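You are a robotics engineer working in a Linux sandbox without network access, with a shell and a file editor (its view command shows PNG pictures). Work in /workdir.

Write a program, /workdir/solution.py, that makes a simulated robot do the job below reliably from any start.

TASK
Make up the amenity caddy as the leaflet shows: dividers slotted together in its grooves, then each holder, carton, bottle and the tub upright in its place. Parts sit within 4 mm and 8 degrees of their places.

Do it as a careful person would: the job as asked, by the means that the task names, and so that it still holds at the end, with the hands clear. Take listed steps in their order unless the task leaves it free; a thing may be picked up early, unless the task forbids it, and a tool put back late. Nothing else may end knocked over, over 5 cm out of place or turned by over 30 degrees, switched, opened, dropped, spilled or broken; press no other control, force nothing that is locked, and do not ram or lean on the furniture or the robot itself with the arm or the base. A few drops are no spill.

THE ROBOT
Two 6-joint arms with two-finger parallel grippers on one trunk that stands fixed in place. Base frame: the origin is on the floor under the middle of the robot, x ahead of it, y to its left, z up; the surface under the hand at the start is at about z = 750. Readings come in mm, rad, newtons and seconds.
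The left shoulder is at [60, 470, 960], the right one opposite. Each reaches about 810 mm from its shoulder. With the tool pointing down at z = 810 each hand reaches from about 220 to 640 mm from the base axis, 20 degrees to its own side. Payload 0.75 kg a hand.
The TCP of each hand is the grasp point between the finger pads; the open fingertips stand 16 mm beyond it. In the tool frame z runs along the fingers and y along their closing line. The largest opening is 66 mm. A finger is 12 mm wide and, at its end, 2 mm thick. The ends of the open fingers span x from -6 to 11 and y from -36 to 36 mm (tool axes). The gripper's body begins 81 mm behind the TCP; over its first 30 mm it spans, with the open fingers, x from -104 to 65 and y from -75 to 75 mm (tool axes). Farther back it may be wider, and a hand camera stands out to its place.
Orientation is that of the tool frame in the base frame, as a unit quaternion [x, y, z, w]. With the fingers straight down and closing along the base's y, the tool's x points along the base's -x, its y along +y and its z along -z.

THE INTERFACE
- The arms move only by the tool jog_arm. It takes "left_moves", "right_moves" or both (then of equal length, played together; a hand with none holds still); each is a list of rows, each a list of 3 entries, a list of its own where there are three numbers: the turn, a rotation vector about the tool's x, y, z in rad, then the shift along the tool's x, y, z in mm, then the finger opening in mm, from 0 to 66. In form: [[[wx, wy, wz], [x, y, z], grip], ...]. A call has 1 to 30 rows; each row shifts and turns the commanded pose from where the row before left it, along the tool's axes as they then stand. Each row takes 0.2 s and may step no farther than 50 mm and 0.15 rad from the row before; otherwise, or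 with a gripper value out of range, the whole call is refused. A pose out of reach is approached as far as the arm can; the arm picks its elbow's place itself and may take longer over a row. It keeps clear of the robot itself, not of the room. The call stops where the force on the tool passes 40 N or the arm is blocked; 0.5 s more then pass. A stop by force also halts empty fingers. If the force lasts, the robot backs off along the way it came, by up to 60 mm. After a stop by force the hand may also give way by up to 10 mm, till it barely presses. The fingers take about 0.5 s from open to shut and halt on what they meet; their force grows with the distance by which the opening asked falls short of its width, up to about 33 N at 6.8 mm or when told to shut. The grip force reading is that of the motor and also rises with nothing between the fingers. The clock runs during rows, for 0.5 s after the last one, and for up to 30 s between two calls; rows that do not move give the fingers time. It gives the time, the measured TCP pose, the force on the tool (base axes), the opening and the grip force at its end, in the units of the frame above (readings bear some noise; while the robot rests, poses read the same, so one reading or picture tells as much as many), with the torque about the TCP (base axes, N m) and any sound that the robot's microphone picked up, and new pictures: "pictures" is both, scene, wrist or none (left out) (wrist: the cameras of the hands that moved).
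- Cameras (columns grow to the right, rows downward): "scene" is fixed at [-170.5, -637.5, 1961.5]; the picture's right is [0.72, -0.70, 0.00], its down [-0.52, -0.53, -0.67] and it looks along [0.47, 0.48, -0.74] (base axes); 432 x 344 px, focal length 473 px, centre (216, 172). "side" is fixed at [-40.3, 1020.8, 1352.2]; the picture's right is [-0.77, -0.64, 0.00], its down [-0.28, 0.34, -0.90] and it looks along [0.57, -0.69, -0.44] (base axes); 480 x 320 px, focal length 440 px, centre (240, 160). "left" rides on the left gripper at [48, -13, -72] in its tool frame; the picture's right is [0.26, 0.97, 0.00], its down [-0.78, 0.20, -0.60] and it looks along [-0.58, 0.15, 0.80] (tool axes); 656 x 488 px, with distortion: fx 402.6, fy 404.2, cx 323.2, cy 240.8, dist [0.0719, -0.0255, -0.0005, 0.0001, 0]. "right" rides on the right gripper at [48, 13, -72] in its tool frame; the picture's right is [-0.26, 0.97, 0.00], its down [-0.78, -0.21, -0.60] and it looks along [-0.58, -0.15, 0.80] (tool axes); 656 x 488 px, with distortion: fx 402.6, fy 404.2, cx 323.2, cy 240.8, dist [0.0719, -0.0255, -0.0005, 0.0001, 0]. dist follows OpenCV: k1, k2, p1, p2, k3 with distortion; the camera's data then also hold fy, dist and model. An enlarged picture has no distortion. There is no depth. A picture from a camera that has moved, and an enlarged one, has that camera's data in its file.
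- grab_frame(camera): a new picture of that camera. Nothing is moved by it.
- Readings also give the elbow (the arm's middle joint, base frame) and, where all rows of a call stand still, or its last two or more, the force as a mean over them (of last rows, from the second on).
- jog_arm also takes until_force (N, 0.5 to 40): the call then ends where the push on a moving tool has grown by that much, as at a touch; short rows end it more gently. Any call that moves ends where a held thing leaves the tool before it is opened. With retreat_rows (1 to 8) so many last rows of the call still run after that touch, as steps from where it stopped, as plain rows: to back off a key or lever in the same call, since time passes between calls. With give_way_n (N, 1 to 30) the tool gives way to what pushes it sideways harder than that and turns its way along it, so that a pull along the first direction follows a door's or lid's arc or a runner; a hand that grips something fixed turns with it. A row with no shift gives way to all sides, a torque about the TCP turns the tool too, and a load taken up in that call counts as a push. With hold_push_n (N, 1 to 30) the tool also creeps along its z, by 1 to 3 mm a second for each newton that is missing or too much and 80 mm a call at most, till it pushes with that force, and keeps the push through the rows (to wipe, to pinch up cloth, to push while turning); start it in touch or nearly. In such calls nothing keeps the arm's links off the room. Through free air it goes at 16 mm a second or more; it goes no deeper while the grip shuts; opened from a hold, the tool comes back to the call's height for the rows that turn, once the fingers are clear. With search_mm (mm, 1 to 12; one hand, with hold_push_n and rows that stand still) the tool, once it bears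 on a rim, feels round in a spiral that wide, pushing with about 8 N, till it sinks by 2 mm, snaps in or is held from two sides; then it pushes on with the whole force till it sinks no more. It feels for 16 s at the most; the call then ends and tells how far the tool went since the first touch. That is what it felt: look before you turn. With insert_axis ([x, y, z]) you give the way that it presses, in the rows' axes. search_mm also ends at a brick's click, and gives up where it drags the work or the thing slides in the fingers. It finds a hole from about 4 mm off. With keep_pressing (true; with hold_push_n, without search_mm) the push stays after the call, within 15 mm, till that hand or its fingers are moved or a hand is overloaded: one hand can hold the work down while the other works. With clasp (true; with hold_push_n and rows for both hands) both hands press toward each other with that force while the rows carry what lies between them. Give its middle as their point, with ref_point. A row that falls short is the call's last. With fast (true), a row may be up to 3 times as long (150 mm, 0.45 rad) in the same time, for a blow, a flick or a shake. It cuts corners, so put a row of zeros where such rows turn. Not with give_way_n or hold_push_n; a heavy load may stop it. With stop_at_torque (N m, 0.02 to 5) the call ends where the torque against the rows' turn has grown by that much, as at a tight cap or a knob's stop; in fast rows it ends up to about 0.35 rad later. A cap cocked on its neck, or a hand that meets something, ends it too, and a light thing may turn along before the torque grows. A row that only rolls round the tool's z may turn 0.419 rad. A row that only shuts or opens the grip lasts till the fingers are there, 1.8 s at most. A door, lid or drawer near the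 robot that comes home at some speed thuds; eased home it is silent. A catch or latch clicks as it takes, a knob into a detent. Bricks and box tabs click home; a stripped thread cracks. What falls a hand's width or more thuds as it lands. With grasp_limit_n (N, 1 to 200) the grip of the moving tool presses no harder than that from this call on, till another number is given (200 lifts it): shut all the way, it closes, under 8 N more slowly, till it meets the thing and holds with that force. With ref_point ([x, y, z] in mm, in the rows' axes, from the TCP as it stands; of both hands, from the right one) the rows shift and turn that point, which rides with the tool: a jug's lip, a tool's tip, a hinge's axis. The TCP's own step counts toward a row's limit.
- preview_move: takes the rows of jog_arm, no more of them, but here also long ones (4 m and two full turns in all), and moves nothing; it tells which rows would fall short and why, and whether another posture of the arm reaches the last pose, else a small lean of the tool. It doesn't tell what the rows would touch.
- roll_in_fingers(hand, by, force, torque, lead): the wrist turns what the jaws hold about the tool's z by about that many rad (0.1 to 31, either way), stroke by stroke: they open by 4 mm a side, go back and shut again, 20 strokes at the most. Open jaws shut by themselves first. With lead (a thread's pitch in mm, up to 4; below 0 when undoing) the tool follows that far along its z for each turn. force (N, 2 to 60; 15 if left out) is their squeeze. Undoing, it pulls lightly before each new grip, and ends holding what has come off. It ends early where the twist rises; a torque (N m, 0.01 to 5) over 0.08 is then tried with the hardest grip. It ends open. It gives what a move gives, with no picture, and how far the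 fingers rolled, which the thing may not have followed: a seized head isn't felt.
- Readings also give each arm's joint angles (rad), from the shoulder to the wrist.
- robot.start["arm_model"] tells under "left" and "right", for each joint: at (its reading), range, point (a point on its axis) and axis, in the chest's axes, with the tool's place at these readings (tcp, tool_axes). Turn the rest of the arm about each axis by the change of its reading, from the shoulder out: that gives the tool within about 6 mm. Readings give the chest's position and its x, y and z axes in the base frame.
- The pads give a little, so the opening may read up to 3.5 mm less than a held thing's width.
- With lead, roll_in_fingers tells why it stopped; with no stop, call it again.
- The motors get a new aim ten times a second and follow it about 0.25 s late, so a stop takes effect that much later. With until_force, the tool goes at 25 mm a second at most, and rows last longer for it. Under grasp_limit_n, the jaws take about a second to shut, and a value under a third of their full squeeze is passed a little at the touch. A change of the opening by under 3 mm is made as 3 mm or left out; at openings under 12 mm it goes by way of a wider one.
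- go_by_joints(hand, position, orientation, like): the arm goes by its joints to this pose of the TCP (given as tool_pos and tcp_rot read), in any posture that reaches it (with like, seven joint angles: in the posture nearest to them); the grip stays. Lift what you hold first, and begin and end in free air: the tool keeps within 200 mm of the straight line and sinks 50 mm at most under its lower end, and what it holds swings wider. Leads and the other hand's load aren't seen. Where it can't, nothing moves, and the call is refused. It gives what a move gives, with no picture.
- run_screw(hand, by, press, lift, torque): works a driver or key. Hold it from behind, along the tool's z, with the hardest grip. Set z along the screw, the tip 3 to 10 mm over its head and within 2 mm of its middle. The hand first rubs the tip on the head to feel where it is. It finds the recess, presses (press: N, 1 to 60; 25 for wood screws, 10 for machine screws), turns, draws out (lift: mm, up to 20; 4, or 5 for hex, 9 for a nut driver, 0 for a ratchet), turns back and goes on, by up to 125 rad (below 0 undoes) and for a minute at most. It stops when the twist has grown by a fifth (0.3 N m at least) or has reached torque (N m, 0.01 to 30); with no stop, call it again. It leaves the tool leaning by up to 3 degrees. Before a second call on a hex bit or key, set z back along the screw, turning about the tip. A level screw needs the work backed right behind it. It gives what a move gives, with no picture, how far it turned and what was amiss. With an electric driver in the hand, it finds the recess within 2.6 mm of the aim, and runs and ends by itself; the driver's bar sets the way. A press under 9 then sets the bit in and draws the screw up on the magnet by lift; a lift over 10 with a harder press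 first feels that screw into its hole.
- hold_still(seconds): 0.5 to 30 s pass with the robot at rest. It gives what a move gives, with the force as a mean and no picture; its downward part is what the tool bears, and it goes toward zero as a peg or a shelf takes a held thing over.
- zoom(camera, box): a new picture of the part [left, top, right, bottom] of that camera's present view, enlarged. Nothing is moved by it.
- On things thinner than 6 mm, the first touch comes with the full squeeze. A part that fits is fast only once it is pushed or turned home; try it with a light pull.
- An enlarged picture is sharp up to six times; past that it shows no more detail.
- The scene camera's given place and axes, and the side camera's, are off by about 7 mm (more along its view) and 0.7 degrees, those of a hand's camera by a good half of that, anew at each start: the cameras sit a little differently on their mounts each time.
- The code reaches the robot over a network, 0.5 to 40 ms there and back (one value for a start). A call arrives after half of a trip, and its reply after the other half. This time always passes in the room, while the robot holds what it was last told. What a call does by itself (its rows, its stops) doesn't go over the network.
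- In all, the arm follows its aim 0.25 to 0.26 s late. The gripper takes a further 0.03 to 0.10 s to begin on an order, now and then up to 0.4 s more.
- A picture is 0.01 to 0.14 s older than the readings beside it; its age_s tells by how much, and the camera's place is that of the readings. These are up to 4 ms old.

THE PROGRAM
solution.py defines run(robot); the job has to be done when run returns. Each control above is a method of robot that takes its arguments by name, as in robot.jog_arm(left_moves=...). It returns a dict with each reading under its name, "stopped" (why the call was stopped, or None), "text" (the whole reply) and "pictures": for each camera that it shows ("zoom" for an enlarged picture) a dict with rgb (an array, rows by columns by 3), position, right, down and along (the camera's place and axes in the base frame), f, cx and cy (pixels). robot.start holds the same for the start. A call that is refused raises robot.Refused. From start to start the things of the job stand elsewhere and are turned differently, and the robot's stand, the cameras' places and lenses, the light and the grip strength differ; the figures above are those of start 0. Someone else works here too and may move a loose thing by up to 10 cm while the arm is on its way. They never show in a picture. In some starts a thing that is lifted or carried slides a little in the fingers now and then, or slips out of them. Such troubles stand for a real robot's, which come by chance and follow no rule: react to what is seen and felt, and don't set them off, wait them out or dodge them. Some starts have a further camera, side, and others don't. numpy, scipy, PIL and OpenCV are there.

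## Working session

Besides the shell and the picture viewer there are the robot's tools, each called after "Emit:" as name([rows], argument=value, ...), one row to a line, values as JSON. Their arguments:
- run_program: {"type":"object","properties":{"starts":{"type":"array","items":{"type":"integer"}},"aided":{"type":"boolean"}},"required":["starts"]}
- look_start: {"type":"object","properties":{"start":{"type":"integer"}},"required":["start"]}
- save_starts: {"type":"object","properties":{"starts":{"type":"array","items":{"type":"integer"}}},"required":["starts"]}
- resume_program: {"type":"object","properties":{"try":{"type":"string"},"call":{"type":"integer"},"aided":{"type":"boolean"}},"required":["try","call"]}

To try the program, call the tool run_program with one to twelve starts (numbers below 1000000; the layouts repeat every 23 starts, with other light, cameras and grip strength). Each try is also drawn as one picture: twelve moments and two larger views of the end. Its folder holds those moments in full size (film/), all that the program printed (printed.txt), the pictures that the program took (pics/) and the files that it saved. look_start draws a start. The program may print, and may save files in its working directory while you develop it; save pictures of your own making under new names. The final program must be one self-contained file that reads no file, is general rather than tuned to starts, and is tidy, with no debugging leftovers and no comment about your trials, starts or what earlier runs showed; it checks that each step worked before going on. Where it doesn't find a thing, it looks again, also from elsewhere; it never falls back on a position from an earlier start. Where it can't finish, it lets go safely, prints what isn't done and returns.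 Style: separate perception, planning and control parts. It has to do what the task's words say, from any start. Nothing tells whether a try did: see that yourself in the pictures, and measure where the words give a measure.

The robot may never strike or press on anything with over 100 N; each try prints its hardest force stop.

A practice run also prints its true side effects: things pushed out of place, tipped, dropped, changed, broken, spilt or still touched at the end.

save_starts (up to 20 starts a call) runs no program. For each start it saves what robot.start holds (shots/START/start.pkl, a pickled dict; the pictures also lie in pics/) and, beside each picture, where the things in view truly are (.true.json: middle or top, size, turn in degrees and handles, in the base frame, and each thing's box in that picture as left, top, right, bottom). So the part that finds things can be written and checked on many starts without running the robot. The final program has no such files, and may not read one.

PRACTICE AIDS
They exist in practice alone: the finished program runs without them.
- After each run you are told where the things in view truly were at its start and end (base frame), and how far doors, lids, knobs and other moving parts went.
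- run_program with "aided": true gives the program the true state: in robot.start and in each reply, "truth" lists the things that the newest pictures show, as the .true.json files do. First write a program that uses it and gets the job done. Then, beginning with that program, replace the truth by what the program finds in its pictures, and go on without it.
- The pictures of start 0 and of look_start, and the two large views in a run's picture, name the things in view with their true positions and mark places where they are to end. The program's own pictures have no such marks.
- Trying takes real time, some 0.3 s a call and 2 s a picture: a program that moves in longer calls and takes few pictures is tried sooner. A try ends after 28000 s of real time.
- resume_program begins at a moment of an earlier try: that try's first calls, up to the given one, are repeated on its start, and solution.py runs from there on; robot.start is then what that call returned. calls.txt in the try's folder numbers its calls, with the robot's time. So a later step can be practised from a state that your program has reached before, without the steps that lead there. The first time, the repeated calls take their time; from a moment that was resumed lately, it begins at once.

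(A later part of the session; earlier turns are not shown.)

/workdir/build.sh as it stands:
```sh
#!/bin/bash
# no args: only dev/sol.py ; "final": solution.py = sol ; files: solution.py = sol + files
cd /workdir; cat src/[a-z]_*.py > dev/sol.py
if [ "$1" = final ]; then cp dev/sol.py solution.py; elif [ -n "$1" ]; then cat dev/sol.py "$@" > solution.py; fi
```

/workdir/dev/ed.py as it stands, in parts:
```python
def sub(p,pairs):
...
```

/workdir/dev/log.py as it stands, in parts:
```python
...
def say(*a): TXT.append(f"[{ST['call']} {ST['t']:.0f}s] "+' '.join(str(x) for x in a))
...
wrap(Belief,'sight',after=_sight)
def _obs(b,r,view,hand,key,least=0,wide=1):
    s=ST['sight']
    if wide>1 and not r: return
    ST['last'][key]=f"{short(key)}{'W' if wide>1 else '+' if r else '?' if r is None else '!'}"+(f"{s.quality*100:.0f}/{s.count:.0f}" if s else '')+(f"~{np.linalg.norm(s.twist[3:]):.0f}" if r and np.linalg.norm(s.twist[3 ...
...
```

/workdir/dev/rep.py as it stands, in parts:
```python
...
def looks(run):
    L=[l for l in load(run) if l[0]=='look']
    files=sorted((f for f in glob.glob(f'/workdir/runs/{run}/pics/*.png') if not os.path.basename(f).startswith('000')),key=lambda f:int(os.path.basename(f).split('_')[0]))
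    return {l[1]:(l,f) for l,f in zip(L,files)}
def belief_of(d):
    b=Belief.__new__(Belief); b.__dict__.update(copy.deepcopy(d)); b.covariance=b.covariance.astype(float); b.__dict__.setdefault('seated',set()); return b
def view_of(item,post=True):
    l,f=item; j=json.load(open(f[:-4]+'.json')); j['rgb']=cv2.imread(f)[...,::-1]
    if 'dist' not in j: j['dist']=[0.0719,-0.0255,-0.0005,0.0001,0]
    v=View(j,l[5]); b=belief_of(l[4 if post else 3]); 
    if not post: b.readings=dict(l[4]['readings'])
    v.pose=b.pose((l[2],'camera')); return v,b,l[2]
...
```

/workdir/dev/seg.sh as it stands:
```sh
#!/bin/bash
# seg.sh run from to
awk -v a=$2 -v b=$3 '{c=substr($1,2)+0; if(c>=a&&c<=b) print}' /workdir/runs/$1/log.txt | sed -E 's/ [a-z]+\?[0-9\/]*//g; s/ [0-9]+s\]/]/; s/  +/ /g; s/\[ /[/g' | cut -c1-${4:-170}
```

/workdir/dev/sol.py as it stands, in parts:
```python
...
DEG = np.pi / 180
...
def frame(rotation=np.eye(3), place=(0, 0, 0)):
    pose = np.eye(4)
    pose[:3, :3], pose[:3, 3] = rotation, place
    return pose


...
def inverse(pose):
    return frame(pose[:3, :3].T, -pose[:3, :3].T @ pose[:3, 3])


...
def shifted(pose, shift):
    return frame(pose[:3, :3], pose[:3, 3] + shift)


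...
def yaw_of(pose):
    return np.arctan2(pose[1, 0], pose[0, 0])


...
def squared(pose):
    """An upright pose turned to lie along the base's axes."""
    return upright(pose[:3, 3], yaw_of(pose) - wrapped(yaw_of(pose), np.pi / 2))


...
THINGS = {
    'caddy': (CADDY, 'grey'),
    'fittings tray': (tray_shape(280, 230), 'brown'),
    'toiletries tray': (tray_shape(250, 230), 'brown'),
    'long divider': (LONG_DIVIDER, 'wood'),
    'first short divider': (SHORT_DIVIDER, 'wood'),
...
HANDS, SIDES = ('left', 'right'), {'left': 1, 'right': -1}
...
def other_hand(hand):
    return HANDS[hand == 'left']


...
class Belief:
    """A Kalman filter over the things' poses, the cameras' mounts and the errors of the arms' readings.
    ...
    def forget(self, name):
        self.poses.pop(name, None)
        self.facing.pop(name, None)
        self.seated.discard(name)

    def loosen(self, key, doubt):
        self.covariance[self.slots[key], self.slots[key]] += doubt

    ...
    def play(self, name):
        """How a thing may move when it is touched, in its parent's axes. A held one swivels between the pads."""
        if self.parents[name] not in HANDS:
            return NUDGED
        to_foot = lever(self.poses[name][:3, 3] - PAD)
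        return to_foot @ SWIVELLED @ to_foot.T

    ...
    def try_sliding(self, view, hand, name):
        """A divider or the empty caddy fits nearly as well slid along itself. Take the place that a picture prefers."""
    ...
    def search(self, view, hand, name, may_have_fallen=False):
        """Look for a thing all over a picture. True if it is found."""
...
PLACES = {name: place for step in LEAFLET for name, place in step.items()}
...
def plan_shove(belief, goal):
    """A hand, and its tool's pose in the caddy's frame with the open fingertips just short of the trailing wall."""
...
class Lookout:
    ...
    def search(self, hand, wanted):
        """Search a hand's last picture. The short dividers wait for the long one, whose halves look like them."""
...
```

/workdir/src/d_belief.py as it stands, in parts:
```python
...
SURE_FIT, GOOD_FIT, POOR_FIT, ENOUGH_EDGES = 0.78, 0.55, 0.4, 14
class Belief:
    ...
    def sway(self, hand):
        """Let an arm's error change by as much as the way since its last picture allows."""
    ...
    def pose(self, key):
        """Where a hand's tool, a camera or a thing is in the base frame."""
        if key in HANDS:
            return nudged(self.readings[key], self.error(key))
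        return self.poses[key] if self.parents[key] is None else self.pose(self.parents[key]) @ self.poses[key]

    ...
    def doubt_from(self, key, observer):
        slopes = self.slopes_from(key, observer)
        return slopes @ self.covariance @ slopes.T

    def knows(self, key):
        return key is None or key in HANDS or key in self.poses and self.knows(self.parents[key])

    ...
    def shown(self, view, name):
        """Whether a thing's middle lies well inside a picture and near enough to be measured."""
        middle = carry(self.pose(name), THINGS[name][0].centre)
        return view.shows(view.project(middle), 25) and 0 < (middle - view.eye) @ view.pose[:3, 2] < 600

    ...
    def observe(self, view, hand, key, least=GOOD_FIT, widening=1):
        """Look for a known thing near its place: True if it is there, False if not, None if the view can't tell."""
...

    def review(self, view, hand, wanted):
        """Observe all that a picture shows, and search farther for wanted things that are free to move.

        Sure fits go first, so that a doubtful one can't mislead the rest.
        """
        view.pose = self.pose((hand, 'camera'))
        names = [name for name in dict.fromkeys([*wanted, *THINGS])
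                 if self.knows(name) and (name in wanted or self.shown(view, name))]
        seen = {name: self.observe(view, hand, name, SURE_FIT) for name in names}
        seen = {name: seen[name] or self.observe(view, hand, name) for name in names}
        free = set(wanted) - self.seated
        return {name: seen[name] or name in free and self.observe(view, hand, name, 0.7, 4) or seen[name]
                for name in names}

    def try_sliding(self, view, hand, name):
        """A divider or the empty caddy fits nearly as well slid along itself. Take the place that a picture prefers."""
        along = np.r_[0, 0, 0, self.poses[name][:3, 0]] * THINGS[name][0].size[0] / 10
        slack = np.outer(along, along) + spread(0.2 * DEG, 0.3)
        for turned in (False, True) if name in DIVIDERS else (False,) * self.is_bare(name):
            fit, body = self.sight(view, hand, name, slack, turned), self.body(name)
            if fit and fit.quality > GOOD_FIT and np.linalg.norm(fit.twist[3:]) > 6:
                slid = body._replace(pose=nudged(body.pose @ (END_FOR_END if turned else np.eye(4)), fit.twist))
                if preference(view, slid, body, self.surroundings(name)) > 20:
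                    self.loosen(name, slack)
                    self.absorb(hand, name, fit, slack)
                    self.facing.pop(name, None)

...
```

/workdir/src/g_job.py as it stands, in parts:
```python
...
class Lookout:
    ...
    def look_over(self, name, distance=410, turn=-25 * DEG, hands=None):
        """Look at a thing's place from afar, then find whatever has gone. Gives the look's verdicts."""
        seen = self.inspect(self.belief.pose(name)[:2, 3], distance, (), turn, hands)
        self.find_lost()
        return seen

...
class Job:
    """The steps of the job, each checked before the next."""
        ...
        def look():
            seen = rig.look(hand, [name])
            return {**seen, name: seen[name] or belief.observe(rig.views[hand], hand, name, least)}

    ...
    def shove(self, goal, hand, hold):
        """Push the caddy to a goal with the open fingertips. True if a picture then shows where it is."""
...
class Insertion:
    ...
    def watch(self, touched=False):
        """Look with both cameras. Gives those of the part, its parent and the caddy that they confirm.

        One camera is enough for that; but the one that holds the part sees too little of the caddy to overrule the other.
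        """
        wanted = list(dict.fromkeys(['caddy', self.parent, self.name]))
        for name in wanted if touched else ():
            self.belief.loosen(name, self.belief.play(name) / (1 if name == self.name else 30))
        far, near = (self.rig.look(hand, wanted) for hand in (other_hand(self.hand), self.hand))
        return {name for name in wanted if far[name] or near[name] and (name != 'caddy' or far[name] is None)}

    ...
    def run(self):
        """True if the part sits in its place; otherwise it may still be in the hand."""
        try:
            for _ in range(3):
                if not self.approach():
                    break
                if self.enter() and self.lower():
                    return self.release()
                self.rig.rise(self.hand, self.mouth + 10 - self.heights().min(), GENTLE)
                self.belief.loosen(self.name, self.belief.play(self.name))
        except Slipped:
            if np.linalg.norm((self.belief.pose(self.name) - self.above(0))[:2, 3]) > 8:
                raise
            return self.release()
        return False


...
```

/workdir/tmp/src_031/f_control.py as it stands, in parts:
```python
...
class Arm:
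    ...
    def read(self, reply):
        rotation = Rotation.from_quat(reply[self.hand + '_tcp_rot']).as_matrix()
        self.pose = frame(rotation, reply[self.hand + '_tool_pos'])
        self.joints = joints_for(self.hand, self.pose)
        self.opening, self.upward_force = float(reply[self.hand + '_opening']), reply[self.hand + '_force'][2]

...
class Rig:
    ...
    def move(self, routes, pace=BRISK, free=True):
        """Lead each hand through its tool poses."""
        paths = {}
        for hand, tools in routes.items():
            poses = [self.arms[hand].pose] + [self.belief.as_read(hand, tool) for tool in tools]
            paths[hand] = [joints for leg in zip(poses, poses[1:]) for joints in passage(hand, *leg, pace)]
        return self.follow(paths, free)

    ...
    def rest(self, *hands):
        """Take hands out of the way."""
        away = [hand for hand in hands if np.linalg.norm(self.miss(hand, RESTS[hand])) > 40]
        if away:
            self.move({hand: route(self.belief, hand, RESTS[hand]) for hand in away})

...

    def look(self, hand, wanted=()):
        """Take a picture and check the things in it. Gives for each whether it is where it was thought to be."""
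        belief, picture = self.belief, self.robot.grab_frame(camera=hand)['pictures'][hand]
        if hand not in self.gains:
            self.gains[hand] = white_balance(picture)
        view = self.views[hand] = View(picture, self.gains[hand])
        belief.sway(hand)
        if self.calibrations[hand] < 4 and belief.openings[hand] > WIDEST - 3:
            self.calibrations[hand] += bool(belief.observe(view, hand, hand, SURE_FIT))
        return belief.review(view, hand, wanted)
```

View /workdir/tmp/a.jpg

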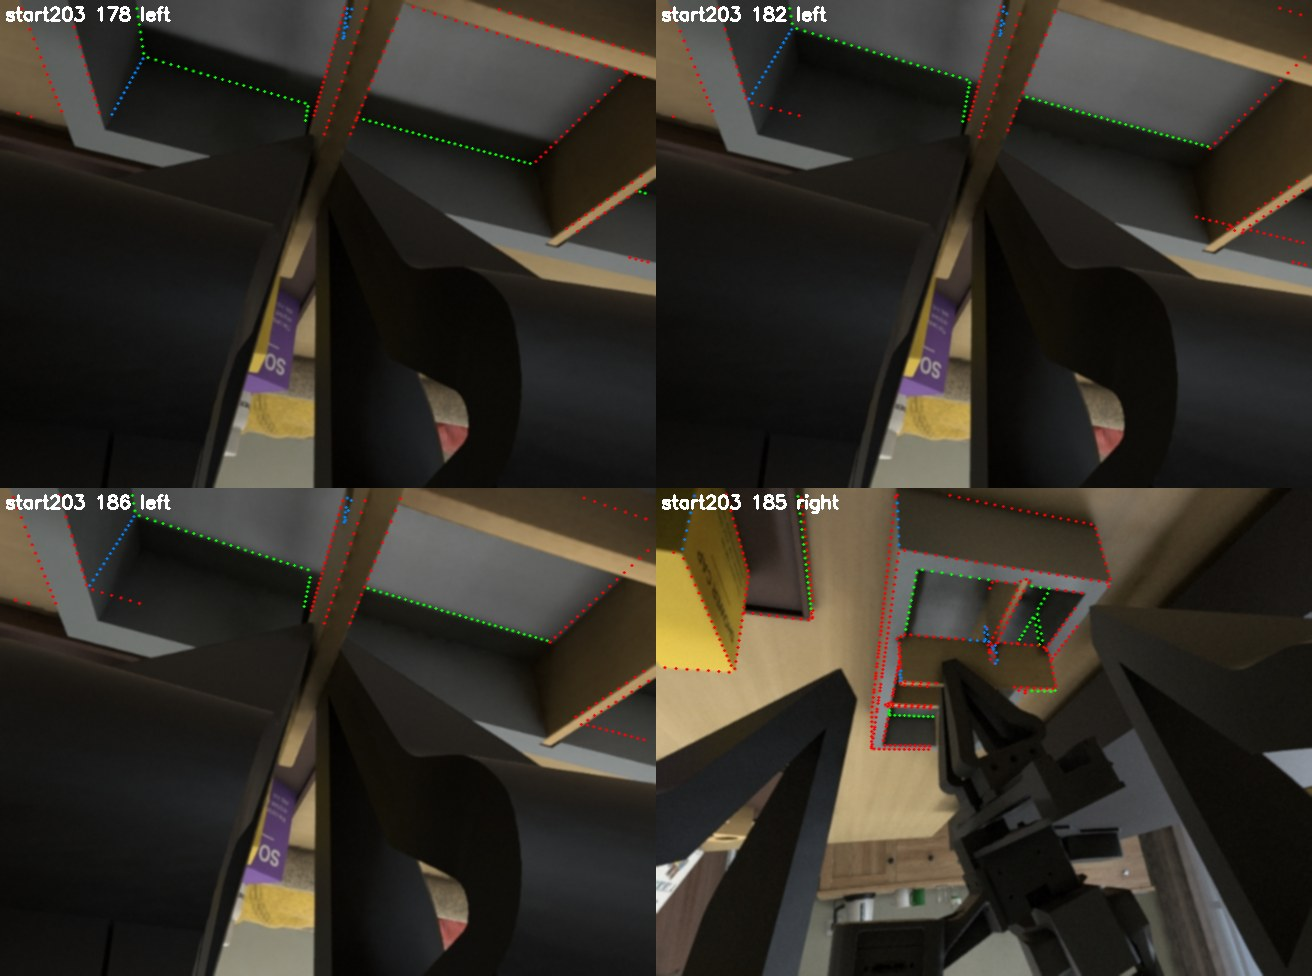

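```bash
cd /workdir && cat > tmp/st5.py <<'EOF'
import re,glob,collections,numpy as np,sys
RUNS=tuple(map(int,sys.argv[1:])) or (24,26,27,28,29,30,36)
def short(n): return ''.join(w[:2] for w in n.split()) if ' ' in n else n[:5]
n=0; ev=collections.defaultdict(list)
for f in sorted(glob.glob('runs/0[2345][0-9]_start*/log.txt')):
    run=f.split('/')[1]
    if int(run[:3]) not in RUNS: continue
    ctx=None; part=None; prev=None
    for l in open(f):
        m=re.match(r'\[(\d+) \d+s\] (.*)',l)
        if not m: continue
        c,t=int(m[1]),m[2]
        if t.startswith('## '):
            ctx=t.split()[1]
            if ctx=='install': part=short(t[11:])
        if t.startswith('look') and ctx in('enter','sink','plan','release'):
            d={k:(v,int(q or 0),int(cn or 0),int(tw or 0)) for k,v,q,cn,tw in re.findall(r'([a-z]+)([+?!W])(\d+)?/?(\d+)?~?(\d+)?',t)}
            second=prev is not None and prev[0]==c-1
            if second:
                n+=1
                for k,v in d.items():
                    if v[3]>=5 and prev[1].get(k,'?')[0] in '+W': ev[part,k,ctx].append((run[4:].replace('start',''),c,v[3]))
            prev=(c,d)
print(n)
for k,v in sorted(ev.items(),key=lambda kv:-len(kv[1]))[:32]: print(k,len(v),len({x[0] for x in v}),v[:4])
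EOF
python3 tmp/st5.py
```

```text
6091
('seshdi', 'caddy', 'sink') 192 46 [('135', 156, 10), ('135', 161, 10), ('139', 181, 9), ('139', 186, 8)]
('seshdi', 'lodi', 'sink') 64 25 [('139', 181, 10), ('139', 186, 8), ('139', 190, 6), ('139', 195, 9)]
('deki', 'deki', 'plan') 56 52 [('135', 344, 5), ('137', 371, 7), ('138', 343, 7), ('139', 410, 13)]
('shamp', 'shamp', 'plan') 37 33 [('134', 396, 5), ('136', 388, 6), ('137', 405, 9), ('139', 441, 6)]
('tub', 'tub', 'plan') 31 28 [('135', 250, 13), ('137', 271, 9), ('138', 248, 8), ('139', 303, 5)]
('seho', 'seho', 'plan') 30 30 [('135', 220, 9), ('138', 215, 7), ('139', 272, 5), ('140', 235, 5)]
('lodi', 'caddy', 'plan') 27 27 [('134', 66, 8), ('141', 52, 5), ('142', 65, 7), ('143', 68, 10)]
('soap', 'soap', 'plan') 27 27 [('138', 279, 9), ('139', 335, 8), ('140', 301, 7), ('141', 278, 9)]
('seshdi', 'caddy', 'plan') 26 23 [('134', 148, 6), ('136', 142, 5), ('142', 151, 9), ('145', 162, 9)]
('fiho', 'fiho', 'plan') 25 24 [('135', 184, 8), ('137', 204, 7), ('142', 213, 6), ('146', 210, 6)]
('seshdi', 'seshdi', 'plan') 20 14 [('145', 162, 5), ('149', 160, 11), ('157', 162, 5), ('182', 144, 5)]
('shge', 'shge', 'plan') 17 15 [('139', 510, 6), ('141', 440, 6), ('142', 463, 11), ('168', 461, 7)]
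('seshdi', 'caddy', 'enter') 15 9 [('139', 176, 10), ('144', 160, 10), ('153', 170, 11), ('159', 160, 9)]
('fishdi', 'fishdi', 'plan') 15 14 [('141', 97, 7), ('142', 104, 7), ('145', 107, 6), ('147', 109, 6)]
('fiho', 'caddy', 'plan') 15 15 [('142', 213, 6), ('158', 224, 5), ('160', 202, 5), ('165', 232, 7)]
('deki', 'caddy', 'plan') 13 12 [('141', 344, 5), ('148', 322, 7), ('168', 364, 5), ('158', 389, 6)]
('condi', 'condi', 'plan') 12 9 [('137', 435, 7), ('137', 438, 5), ('140', 430, 8), ('144', 432, 7)]
('seho', 'totr', 'plan') 10 10 [('134', 227, 5), ('142', 247, 6), ('153', 252, 6), ('155', 223, 5)]
('condi', 'fitr', 'plan') 10 10 [('135', 410, 5), ('152', 425, 15), ('168', 427, 12), ('165', 478, 19)]
('lotio', 'lotio', 'plan') 9 8 [('152', 491, 5), ('155', 498, 5), ('168', 493, 5), ('160', 523, 10)]
('shca', 'shca', 'plan') 8 8 [('137', 341, 5), ('154', 310, 5), ('168', 331, 5), ('164', 308, 5)]
('seho', 'caddy', 'plan') 8 8 [('139', 269, 5), ('141', 215, 5), ('153', 252, 5), ('173', 229, 5)]
('lodi', 'lodi', 'plan') 8 8 [('143', 68, 6), ('150', 64, 6), ('153', 71, 7), ('156', 79, 5)]
('seshdi', 'seshdi', 'enter') 8 3 [('157', 170, 5), ('182', 152, 5), ('201', 192, 6), ('201', 197, 5)]
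('fishdi', 'caddy', 'plan') 7 7 [('134', 107, 5), ('142', 104, 5), ('145', 107, 5), ('165', 127, 7)]
('soap', 'caddy', 'plan') 7 6 [('142', 309, 6), ('165', 332, 8), ('175', 301, 6), ('187', 315, 11)]
('tub', 'seho', 'plan') 6 6 [('135', 250, 6), ('136', 259, 7), ('161', 243, 7), ('183', 233, 8)]
('lotio', 'fitr', 'plan') 6 5 [('141', 470, 8), ('155', 498, 13), ('164', 476, 9), ('155', 550, 13)]
('soap', 'soap', 'enter') 5 5 [('136', 296, 6), ('159', 311, 7), ('182', 304, 7), ('184', 306, 7)]
('fiho', 'lodi', 'plan') 5 4 [('139', 235, 6), ('184', 200, 7), ('184', 203, 5), ('199', 300, 5)]
('soap', 'seho', 'plan') 5 5 [('147', 319, 5), ('162', 322, 6), ('166', 293, 10), ('183', 265, 9)]
('fishdi', 'lodi', 'plan') 4 3 [('141', 97, 6), ('164', 93, 6), ('187', 89, 5), ('187', 106, 5)]
```

```bash
cd /workdir && python3 - <<'EOF'
import sys; sys.path.insert(0,'dev')
from ed import sub
sub('d_belief.py',[
(("    def review(self, view, hand, wanted):","    def try_sliding"),'''    def review(self, view, hand, wanted, steady=()):
        """Observe all that a picture shows, and search farther for wanted things that are free to move.

        Steady things can't have moved since they were last seen. Sure fits go first, so that a
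        doubtful one can't mislead the rest.
        """
        view.pose = self.pose((hand, 'camera'))
        names = [name for name in dict.fromkeys([*wanted, *THINGS])
                 if self.knows(name) and (name in wanted or self.shown(view, name))]
        seen = dict.fromkeys(names)
        for least, name in itertools.product((SURE_FIT, GOOD_FIT), names):
            seen[name] = seen[name] or self.observe(view, hand, name, least, widening=name not in steady)
        free = set(wanted) - self.seated - set(steady)
        return {name: seen[name] or name in free and self.observe(view, hand, name, 0.7, 4) or seen[name]
                for name in names}

'''),
])
sub('f_control.py',[
("    def look(self, hand, wanted=()):","    def look(self, hand, wanted=(), steady=()):"),
("belief.review(view, hand, wanted)","belief.review(view, hand, wanted, steady)"),
])
sub('g_job.py',[
("""        One camera is enough for that; but the one that holds the part sees too little of the caddy to overrule the other.
""","""        The hand that holds the part sees little else, and shadows there look like edges: it never overrules the other.
"""),
("""        far, near = (self.rig.look(hand, wanted) for hand in (other_hand(self.hand), self.hand))
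""","""        far = self.rig.look(other_hand(self.hand), wanted)
        near = self.rig.look(self.hand, wanted, steady=[name for name in far if far[name] and name != self.name])
"""),
])
EOF
awk 'length>120{print FILENAME": "FNR}' src/*.py; ./build.sh; cat > tmp/t_steady.py <<'EOF'
import sys,re; sys.path.insert(0,'/workdir/dev')
from rep import *
np.set_printoptions(precision=1,suppress=True,linewidth=200)
def rel(b,name):
    par,seat=PLACES[name]; p=inverse(b.pose(par)@seat)@b.pose(name); d=b.doubt_from(name,par)
    return f"{p[:3,3]} sd {np.sqrt(np.diag(d)[3:]).round(2).tolist()}"
name='second short divider'
for run,c in [('036_start203',182),('036_start201',180),('036_start204',167),('036_start205',161),('036_start206',182),('036_start207',146),('036_start208',184),('036_start200',154),('036_start1093',181),('030_start199',264),('030_start197',189),('030_start195',167),('030_start192',167),('030_start191',161)]:
    LL=looks(run); v,b,h=view_of(LL[c],post=False)
    t=open(f'runs/{run}/log.txt').read(); l=[x for x in t.split('\n') if x.startswith(f'[{c-1} ') and 'look' in x][0]
    conf=re.findall(r'([a-z]+)[+W]',l)
    short=lambda n:''.join(w[:2] for w in n.split()) if ' ' in n else n[:5]
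    steady=[n for n in THINGS if short(n) in conf and n!=name]
    pre=rel(b,name); b.sway(h)
    seen=b.review(v,h,['caddy',name],steady)
    old=belief_of(LL[c][0][4])
    print(run,c,'pre',pre,'new',rel(b,name),seen['caddy'],seen[name],'old',rel(old,name))
EOF
python3 tmp/t_steady.py
```

```text
036_start203 182 pre [ 0.3  0.5 30.1] sd [0.25, 0.5, 0.36] new [ 0.3  0.3 30.1] sd [0.3, 0.44, 0.37] None True old [10.9  0.3 30.4] sd [0.53, 0.36, 0.52]
036_start201 180 pre [0.4 0.1 4.4] sd [0.52, 0.4, 0.49] new [0.5 0.2 3.9] sd [0.47, 0.26, 0.38] True True old [11.7  0.1  3.9] sd [0.57, 0.35, 0.5]
036_start204 167 pre [ 0.7  0.3 10.6] sd [0.26, 0.39, 0.31] new [ 0.6  0.2 10.3] sd [0.31, 0.2, 0.3] True True old [10.6  0.2 10.3] sd [0.44, 0.32, 0.47]
036_start205 161 pre [-0.1  0.7 12.5] sd [0.37, 0.37, 0.35] new [-0.1  0.6 12.2] sd [0.33, 0.15, 0.25] True True old [10.6  0.7 12.7] sd [0.49, 0.43, 0.48]
036_start206 182 pre [ 0.3  0.9 10.9] sd [0.29, 0.44, 0.3] new [ 0.2  1.  11. ] sd [0.32, 0.42, 0.33] None None old [10.1  0.8 11.1] sd [0.47, 0.52, 0.49]
036_start207 146 pre [ 0.5  0.3 13. ] sd [0.25, 0.41, 0.31] new [ 0.3  0.7 12.4] sd [0.3, 0.19, 0.28] True True old [ 9.7  0.8 13.1] sd [0.41, 0.46, 0.46]
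036_start208 184 pre [-0.3  1.  11.8] sd [0.43, 0.39, 0.35] new [-0.   0.9 11.9] sd [0.37, 0.17, 0.27] True True old [ 9.2  1.  11.1] sd [0.45, 0.32, 0.45]
036_start200 154 pre [ 0.7  0.5 12.3] sd [0.31, 0.43, 0.35] new [ 5.3  3.8 12. ] sd [6.11, 0.61, 2.52] False True old [11.2  0.7 13. ] sd [0.65, 0.74, 0.65]
036_start1093 181 pre [ 0.3  0.7 26.7] sd [0.25, 0.54, 0.41] new [ 0.2  0.6 26.6] sd [0.33, 0.53, 0.44] False True old [12.4  1.6 26.5] sd [0.55, 0.49, 0.64]
030_start199 264 pre [0.3 0.3 9.5] sd [0.41, 0.37, 0.39] new [0.1 0.  9.2] sd [0.37, 0.17, 0.31] True True old [11.2 -0.2  9.6] sd [0.45, 0.31, 0.46]
030_start197 189 pre [ 0.6  0.6 19.2] sd [0.25, 0.43, 0.33] new [ 0.5  0.9 18.8] sd [0.21, 0.16, 0.25] True True old [10.4  0.7 18.6] sd [0.34, 0.33, 0.45]
030_start195 167 pre [0.2 0.2 8.3] sd [0.47, 0.4, 0.38] new [0.2 0.1 8. ] sd [0.39, 0.18, 0.29] True True old [11.6  0.4  8.3] sd [0.56, 0.45, 0.53]
030_start192 167 pre [ 0.5  0.2 22.5] sd [0.23, 0.42, 0.34] new [-0.   0.5 22. ] sd [0.27, 0.23, 0.3] True True old [ 9.3  0.3 22.4] sd [0.46, 0.4, 0.55]
030_start191 161 pre [-0.3  0.9 20.7] sd [0.37, 0.37, 0.33] new [-0.2  0.8 20.7] sd [0.22, 0.16, 0.24] True True old [ 9.3  1.  20.9] sd [0.51, 0.45, 0.5]
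```

```bash
cd /workdir && cat > tmp/t_202.py <<'EOF'
import sys,re; sys.path.insert(0,'/workdir/dev')
from rep import *
np.set_printoptions(precision=1,suppress=True,linewidth=200)
LL=looks('036_start202')
for c in (38,82,85):
    v,b,h=view_of(LL[c],post=False); b.sway(h)
    seen=b.review(v,h,[] if c==38 else ['caddy','long divider']); print(c,seen.get('caddy'),b.pose('caddy')[:3,3])
    if c==38:
        b.forget('caddy'); print(b.search(v,h,'caddy'),b.knows('caddy') and (b.pose('caddy')[:3,3],yaw_of(b.pose('caddy'))/DEG))
# shifted empty caddy in good runs: overview and watcher
for run in ('036_start204','036_start205','036_start207'):
    LL=looks(run); T=open(f'runs/{run}/log.txt').read().split('\n')
    i=[k for k,l in enumerate(T) if '## install long' in l][0]
    ov=int([l for l in T[:i] if '] look' in l][-1].split()[0][1:])
    j=[k for k,l in enumerate(T) if '## plan' in l][0]
    wa=int([l for l in T[j:] if '] look' in l][0].split()[0][1:])
    for c,kind in ((ov,'over'),(wa,'watch')):
        out=[]
        for d in (0,12,-12,20,-20,35,-35,50,-50,70,-70,95,-95):
            v,b,h=view_of(LL[c],post=False); b.sway(h); true=belief_of(LL[c][0][4]).pose('caddy')
            b.poses['caddy']=b.poses['caddy']@frame(place=X*d)
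            seen=b.review(v,h,[] if kind=='over' else ['caddy','long divider'])
            if seen.get('caddy'): b.try_sliding(v,h,'caddy')
            out.append(f"{d}:{str(seen.get('caddy'))[0]}{(inverse(true)@b.pose('caddy'))[0,3]:.0f}")
        print(run,c,kind,' '.join(out))
LL=looks('036_start203')
v,b,h=view_of(LL[3],post=False)
print(b.search(v,h,'first holder'),b.pose('first holder')[:3,3],b.search(v,h,'second holder'),b.knows('second holder') and b.pose('second holder')[:3,3])
EOF
python3 tmp/t_202.py
```

```text
38 False [298.6 -73.  750. ]
True (array([ 288.1, -156.9,  750. ]), np.float64(-90.21485699863663))
82 False [299.4 -73.5 750.1]
85 False [284.8 -67.1 751. ]
036_start204 46 over 0:T-0 12:T3 -12:T-3 20:T4 -20:T-4 35:T8 -35:T-8 50:T10 -50:T-10 70:F70 -70:F-70 95:F95 -95:F-95
036_start204 61 watch 0:T0 12:T11 -12:T-4 20:T13 -20:T-8 35:T34 -35:T4 50:T1 -50:F-50 70:T11 -70:F-70 95:T8 -95:F-95
036_start205 47 over 0:T-0 12:T3 -12:T-3 20:T5 -20:T-5 35:T8 -35:T-8 50:T10 -50:F-51 70:F69 -70:F-71 95:F94 -95:F-96
036_start205 61 watch 0:T0 12:T11 -12:T-11 20:T7 -20:T-18 35:T1 -35:T-34 50:T2 -50:T-4 70:T3 -70:F-70 95:F95 -95:F-95
036_start207 36 over 0:T-0 12:T4 -12:T-3 20:T6 -20:T-6 35:T10 -35:T-10 50:T13 -50:T-13 70:F72 -70:F-68 95:F97 -95:F-93
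036_start207 50 watch 0:T0 12:T6 -12:T-2 20:T8 -20:T-4 35:T25 -35:T2 50:T5 -50:F-50 70:T6 -70:F-70 95:F95 -95:F-95
True [554.3 342.1 755. ] False False
```

```bash
cd /workdir && dev/seg.sh 036_start200 140 170 150 | grep -E "look|rel|##"; cat > tmp/t_s2.py <<'EOF'
import sys,re; sys.path.insert(0,'/workdir/dev')
from rep import *
np.set_printoptions(precision=1,suppress=True,linewidth=200)
name='second short divider'
LL=looks('036_start200'); v,b,h=view_of(LL[154],post=False); b.sway(h)
o=Belief.observe; s0=Belief.sight
def sight(b,*a,**k):
    r=s0(b,*a,**k); 
    if r: print('  sight',a[2],round(r.quality,2),round(r.count),r.twist[:3]/DEG,r.twist[3:])
    return r
Belief.sight=sight
print(b.review(v,h,['caddy',name],['caddy','long divider','first short divider']))
print(np.sqrt(np.diag(b.doubt_from(name,'caddy'))))
EOF
python3 tmp/t_s2.py; python3 dev/rep.py 036_start200 153 154
```

```text
[140] look l caddy+70/156 seshdi+69/66 lodi+99/50
[140] rel seshdi caddy+seshdi [3. -1. 33.3] tilt [-0.7 -0.7] yaw 0.09 sd [0.27, 0.18, 0.27] h 32.6..34.0
[144] look r caddy+75/260 seshdi+81/53 fitr+65/22 lodi+73/47 fishdi+73/18
[145] look l caddy+62/114 seshdi+69/62~2 lodi+94/69
[145] rel seshdi caddy+seshdi [0.7 0.7 25.5] tilt [0.5 -0.4] yaw -0.19 sd [0.3, 0.16, 0.29] h 25.1..25.8
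[145] ## lower
[145] ## sink 21
[148] look r caddy+76/261 seshdi+81/46 fitr+80/22 lodi+75/43 fishdi+59/24
[149] look l caddy+60/98 seshdi+67/64~3 lodi+95/81
[149] rel seshdi caddy+seshdi [0.7 0.6 21.5] tilt [-0.2 -0.4] yaw 0.03 sd [0.3, 0.15, 0.28] h 21.1..21.9
[149] ## sink 11
[153] look r caddy+74/258 seshdi+80/44 fitr+65/22 fishdi+82/24
[154] look l caddy+67/84~11 seshdi!38/65 lodi+90/97
[154] rel seshdi caddy+seshdi [11.2 0.7 13. ] tilt [0.4 -0.3] yaw -0.06 sd [0.65, 0.74, 0.65] h 12.7..13.2
[154] ## sink 0
[157] look r caddy+69/264~10 seshdi+80/38 fitr+82/22 lodi+60/38 fishdi+81/24
[158] look l caddy+74/74~10 seshdi!31/61 lodi+87/108
[158] rel seshdi caddy+seshdi [10.6 1.3 10.7] tilt [0. -1.5] yaw -0.15 sd [0.64, 0.79, 0.65] h 9.4..12.0
[162] look r caddy+71/262~9 seshdi+73/36 fitr+72/22 lodi+61/37 fishdi+80/24
[163] look l caddy+80/60~10 seshdi+58/44~4 lodi+89/136~11
[163] rel seshdi caddy+seshdi [10.3 2.2 7.6] tilt [0.9 -0.9] yaw 0.29 sd [0.69, 0.64, 0.58] h 6.8..8.4
[167] look r caddy+77/255~9 seshdi+63/29 fitr+71/22 lodi+66/38~10 fishdi+83/21~3
[168] look l caddy+80/46~10 seshdi+61/37~2 lodi+87/146~9
[168] rel seshdi caddy+seshdi [9.4 2.6 1.2] tilt [1. -1.2] yaw 0.13 sd [0.79, 0.67, 0.58] h 0.1..2.2
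[168] ## release
  sight caddy 0.37 54 [ 0. -0. -0.] [ 0.2  0.1 -0. ]
  sight second short divider 0.51 54 [-0.7 -3.  -0.4] [ 2.3 -0.  -1.6]
  sight long divider 0.89 122 [-0.  -0.2 -0.1] [ 0.6  0.3 -0.1]
  sight caddy 0.4 54 [-0.  0. -0.] [-0. -0. -0.]
  sight second short divider 0.5 55 [-0.8 -3.1 -0.4] [ 2.4 -0.1 -1.7]
  sight second short divider 0.65 67 [ 5.6 -6.  -0.4] [10.3  3.3 -1.4]
{'caddy': False, 'second short divider': None, 'long divider': True, 'first holder': None, 'conditioner': None}
[0.  0.  0.  0.3 0.4 0.4]
```

View /workdir/tmp/a.jpg

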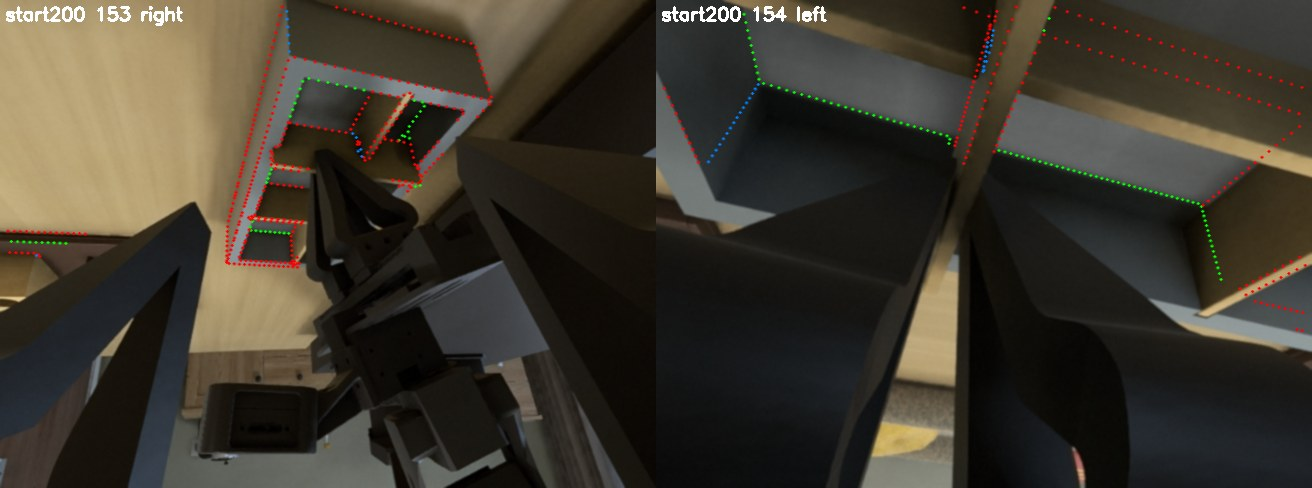

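```bash
cd /workdir && sed -e "s/if v\[3\]>=5 and prev\[1\].get(k,'?')\[0\] in '+W': ev\[part,k,ctx\].append((run\[4:\].replace('start',''),c,v\[3\]))/if v[0]=='W' and prev[1].get(k,'?')[0] in '+W': ev[part,k,ctx].append((run[4:].replace('start',''),c,prev[1][k][:3],v[1:]))/" tmp/st5.py > tmp/st6.py; python3 tmp/st6.py | cut -c1-260
```

```text
6091
('seshdi', 'caddy', 'sink') 5 5 [('157', 196, ('+', 71, 235), (81, 68, 11)), ('172', 184, ('+', 91, 204), (72, 90, 12)), ('177', 213, ('+', 82, 256), (81, 68, 11)), ('178', 197, ('+', 90, 193), (80, 70, 12))]
('condi', 'fiho', 'plan') 2 2 [('147', 471, ('+', 92, 44), (84, 53, 6)), ('162', 463, ('+', 88, 35), (72, 42, 6))]
('shamp', 'shamp', 'plan') 2 2 [('155', 378, ('+', 58, 48), (79, 68, 22)), ('183', 365, ('+', 81, 67), (79, 96, 10))]
('lodi', 'lodi', 'release') 1 1 [('147', 96, ('+', 100, 126), (88, 38, 2))]
('seshdi', 'seshdi', 'plan') 1 1 [('149', 160, ('+', 84, 56), (75, 71, 11))]
('seshdi', 'caddy', 'enter') 1 1 [('153', 170, ('+', 83, 211), (70, 92, 11))]
('shca', 'shca', 'release') 1 1 [('156', 347, ('+', 86, 56), (78, 54, 3))]
('lotio', 'lotio', 'plan') 1 1 [('160', 523, ('+', 93, 55), (83, 62, 10))]
('condi', 'fiho', 'sink') 1 1 [('161', 424, ('+', 80, 40), (76, 47, 4))]
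('condi', 'fiho', 'release') 1 1 [('164', 427, ('+', 87, 32), (72, 30, 0))]
('shamp', 'shamp', 'sink') 1 1 [('160', 411, ('+', 77, 21), (74, 72, 7))]
('lotio', 'seho', 'sink') 1 1 [('170', 513, ('+', 84, 24), (70, 36, 4))]
('seshdi', 'seshdi', 'sink') 1 1 [('175', 161, ('+', 93, 41), (73, 60, 8))]
('condi', 'condi', 'plan') 1 1 [('183', 397, ('+', 80, 51), (82, 99, 8))]
('lodi', 'lodi', 'sink') 1 1 [('188', 93, ('+', 90, 90), (82, 34, 4))]
('condi', 'condi', 'sink') 1 1 [('206', 451, ('+', 74, 25), (85, 72, 16))]
```

```bash
cd /workdir && python3 - <<'EOF'
import sys; sys.path.insert(0,'dev')
from ed import sub
sub('g_job.py',[
("""                self.belief.loosen(self.name, self.belief.play(self.name))
        except Slipped:
""","""                self.belief.loosen(self.name, self.belief.play(self.name))
                self.lookout.look_over('caddy')
        except Slipped:
"""),
])
EOF
cat > dev/t_redraw.py <<'EOF'

# dev test: push the partly filled caddy off its station, so that the job has to bring it back
_inst=Job.install
def _install(job,name):
    if name in ('first short divider','tub') and not getattr(job,'did_'+name[:3],0):
        setattr(job,'did_'+name[:3],1)
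        b=job.belief; p=b.pose('caddy'); goal=squared(shifted(p,Y*(-85 if name[0]=='f' else 80)))
        way=plan_shove(b,goal); say('## TESTSHOVE',bool(way))
        if way: job.shove(goal,*way); job.rig.rest(*HANDS)
    return _inst(job,name)
Job.install=_install
EOF
./build.sh dev/log.py dev/t_redraw.py
```

```text
(no output)
```

Emit:
run_program(starts=[202,203])

```text
start 202: the program ran to its end; ended at 12 s after 5 calls; force stops 0; side effects: none; picture: runs/037_start202/film.png
truly, at the start (base frame, mm): amenity caddy middle [531.0, -69.0, 772.0], turned -85.0 degrees; long divider middle [462.0, 240.0, 772.0], turned -90.0 degrees; short divider middle [402.0, 308.0, 772.0], turned -90.0 degrees; short divider middle [402.0, 172.0, 772.0], turned -90.0 degrees; bottle holder middle [542.0, 300.0, 779.0], turned -90.0 degrees; bottle holder middle [542.0, 180.0, 779.0], turned -90.0 degrees; orange shampoo bottle middle [550.0, -374.0, 802.0], turned -90.0 degrees; white conditioner bottle middle [489.0, -335.0, 802.0], turned -127.0 degrees; green shower gel bottle middle [550.0, -432.0, 802.0], turned -90.0 degrees; pink lotion bottle middle [550.0, -316.0, 802.0], turned -90.0 degrees; blue dental kit carton middle [412.0, -400.0, 789.0], turned -90.0 degrees; yellow shower cap carton middle [412.0, -290.0, 789.0], turned -90.0 degrees; purple soap carton middle [494.0, -262.0, 786.0], turned 111.0 degrees; teal cotton pad tub middle [480.0, -400.0, 792.0], turned -90.0 degrees; fittings tray middle [480.0, 240.0, 759.0], turned -90.0 degrees; toiletries tray middle [480.0, -345.0, 755.0], turned -90.0 degrees
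truly, at the end (base frame, mm): amenity caddy middle [531.0, -69.0, 772.0], turned -85.0 degrees; long divider middle [462.0, 240.0, 772.0], turned -90.0 degrees; short divider middle [402.0, 308.0, 772.0], turned -90.0 degrees; short divider middle [402.0, 172.0, 772.0], turned -90.0 degrees; bottle holder middle [542.0, 300.0, 779.0], turned -90.0 degrees; bottle holder middle [542.0, 180.0, 779.0], turned -90.0 degrees; orange shampoo bottle middle [550.0, -374.0, 802.0], turned -90.0 degrees; white conditioner bottle middle [489.0, -335.0, 802.0], turned -127.0 degrees; green shower gel bottle middle [550.0, -432.0, 802.0], turned -90.0 degrees; pink lotion bottle middle [550.0, -316.0, 802.0], turned -90.0 degrees; blue dental kit carton middle [412.0, -400.0, 789.0], turned -90.0 degrees; yellow shower cap carton middle [412.0, -290.0, 789.0], turned -90.0 degrees; purple soap carton middle [494.0, -262.0, 786.0], turned 111.0 degrees; teal cotton pad tub middle [480.0, -400.0, 792.0], turned -90.0 degrees; toiletries tray middle [480.0, -345.0, 755.0], turned -90.0 degrees; fittings tray middle [480.0, 240.0, 759.0], turned -90.0 degrees
Traceback (most recent call last):
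  File "solution.py", line 2319, in run
    try: _run(Spy(robot))
         ~~~~^^^^^^^^^^^^
  File "solution.py", line 2248, in run
    job.lookout.survey()
    ~~~~~~~~~~~~~~~~~~^^
  File "solution.py", line 2279, in g
    r=f(self,*a,**k)
  File "solution.py", line 1873, in survey
    self.find(stock + [tray], np.array([500, 40 + 290 * SIDES[hand]]))
    ~~~~~~~~~^^^^^^^^^^^^^^^^^^^^^^^^^^^^^^^^^^^^^^^^^^^^^^^^^^^^^^^^^
  File "solution.py", line 2279, in g
    r=f(self,*a,**k)
  File "solution.py", line 1839, in find
    seen = self.inspect(spot, distance, names, turn)
  File "solution.py", line 2279, in g
    r=f(self,*a,**k)
  File "solution.py", line 1786, in inspect
    seen = rig.look(hand)
  File "solution.py", line 2279, in g
    r=f(self,*a,**k)
  File "solution.py", line 1751, in look
    return belief.review(view, hand, wanted, steady)
           ~~~~~~~~~~~~~^^^^^^^^^^^^^^^^^^^^^^^^^^^^
  File "solution.py", line 989, in review
    seen[name] = seen[name] or self.observe(view, hand, name, least, widening=name not in steady)
                               ~~~~~~~~~~~~^^^^^^^^^^^^^^^^^^^^^^^^^^^^^^^^^^^^^^^^^^^^^^^^^^^^^^
  File "solution.py", line 2280, in g
    if after: after(self,r,*a,**k)
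              ~~~~~^^^^^^^^^^^^^^^
TypeError: _obs() got an unexpected keyword argument 'widening'

calls 5 pics 2 sim 12s real 24s cpu 4s

start 203: the program ran to its end; ended at 13 s after 5 calls; force stops 0; side effects: none; picture: runs/037_start203/film.png
truly, at the start (base frame, mm): amenity caddy middle [558.0, 147.0, 772.0], turned -97.0 degrees; long divider middle [512.0, 440.0, 772.0], turned -90.0 degrees; short divider middle [452.0, 508.0, 772.0], turned -90.0 degrees; short divider middle [452.0, 372.0, 772.0], turned -90.0 degrees; bottle holder middle [579.0, 487.0, 779.0], turned 132.0 degrees; bottle holder middle [564.0, 347.0, 779.0], turned -93.0 degrees; orange shampoo bottle middle [600.0, -174.0, 802.0], turned -90.0 degrees; white conditioner bottle middle [600.0, -58.0, 802.0], turned -90.0 degrees; green shower gel bottle middle [600.0, -232.0, 802.0], turned -90.0 degrees; pink lotion bottle middle [539.0, -138.0, 802.0], turned 8.0 degrees; blue dental kit carton middle [462.0, -200.0, 789.0], turned -90.0 degrees; yellow shower cap carton middle [462.0, -90.0, 789.0], turned -90.0 degrees; purple soap carton middle [527.0, -55.0, 786.0], turned 50.0 degrees; teal cotton pad tub middle [530.0, -200.0, 792.0], turned -90.0 degrees; fittings tray middle [530.0, 440.0, 759.0], turned -90.0 degrees; toiletries tray middle [530.0, -145.0, 755.0], turned -90.0 degrees
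truly, at the end (base frame, mm): amenity caddy middle [558.0, 147.0, 772.0], turned -97.0 degrees; long divider middle [512.0, 440.0, 772.0], turned -90.0 degrees; short divider middle [452.0, 508.0, 772.0], turned -90.0 degrees; short divider middle [452.0, 372.0, 772.0], turned -90.0 degrees; bottle holder middle [579.0, 487.0, 779.0], turned 132.0 degrees; bottle holder middle [564.0, 347.0, 779.0], turned -93.0 degrees; orange shampoo bottle middle [600.0, -174.0, 802.0], turned -90.0 degrees; white conditioner bottle middle [600.0, -58.0, 802.0], turned -90.0 degrees; green shower gel bottle middle [600.0, -232.0, 802.0], turned -90.0 degrees; pink lotion bottle middle [539.0, -138.0, 802.0], turned 8.0 degrees; blue dental kit carton middle [462.0, -200.0, 789.0], turned -90.0 degrees; yellow shower cap carton middle [462.0, -90.0, 789.0], turned -90.0 degrees; purple soap carton middle [527.0, -55.0, 786.0], turned 50.0 degrees; teal cotton pad tub middle [530.0, -200.0, 792.0], turned -90.0 degrees; folded teal t-shirt middle [555.0, -448.0, 781.0], turned -89.0 degrees; folded teal t-shirt middle [563.0, -443.0, 760.0], turned -91.0 degrees
Traceback (most recent call last):
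  File "solution.py", line 2319, in run
    try: _run(Spy(robot))
         ~~~~^^^^^^^^^^^^
  File "solution.py", line 2248, in run
    job.lookout.survey()
    ~~~~~~~~~~~~~~~~~~^^
  File "solution.py", line 2279, in g
    r=f(self,*a,**k)
  File "solution.py", line 1873, in survey
    self.find(stock + [tray], np.array([500, 40 + 290 * SIDES[hand]]))
    ~~~~~~~~~^^^^^^^^^^^^^^^^^^^^^^^^^^^^^^^^^^^^^^^^^^^^^^^^^^^^^^^^^
  File "solution.py", line 2279, in g
    r=f(self,*a,**k)
  File "solution.py", line 1839, in find
    seen = self.inspect(spot, distance, names, turn)
  File "solution.py", line 2279, in g
    r=f(self,*a,**k)
  File "solution.py", line 1786, in inspect
    seen = rig.look(hand)
  File "solution.py", line 2279, in g
    r=f(self,*a,**k)
  File "solution.py", line 1751, in look
    return belief.review(view, hand, wanted, steady)
           ~~~~~~~~~~~~~^^^^^^^^^^^^^^^^^^^^^^^^^^^^
  File "solution.py", line 989, in review
    seen[name] = seen[name] or self.observe(view, hand, name, least, widening=name not in steady)
                               ~~~~~~~~~~~~^^^^^^^^^^^^^^^^^^^^^^^^^^^^^^^^^^^^^^^^^^^^^^^^^^^^^^
  File "solution.py", line 2280, in g
    if after: after(self,r,*a,**k)
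              ~~~~~^^^^^^^^^^^^^^^
TypeError: _obs() got an unexpected keyword argument 'widening'

calls 5 pics 2 sim 13s real 26s cpu 5s
```

```bash
cd /workdir && sed -i 's/def _obs(b,r,view,hand,key,least=0,wide=1):/def _obs(b,r,view,hand,key,least=0,widening=1):\n    wide=widening/' dev/log.py && ./build.sh dev/log.py dev/t_redraw.py
```

```text
(no output)
```

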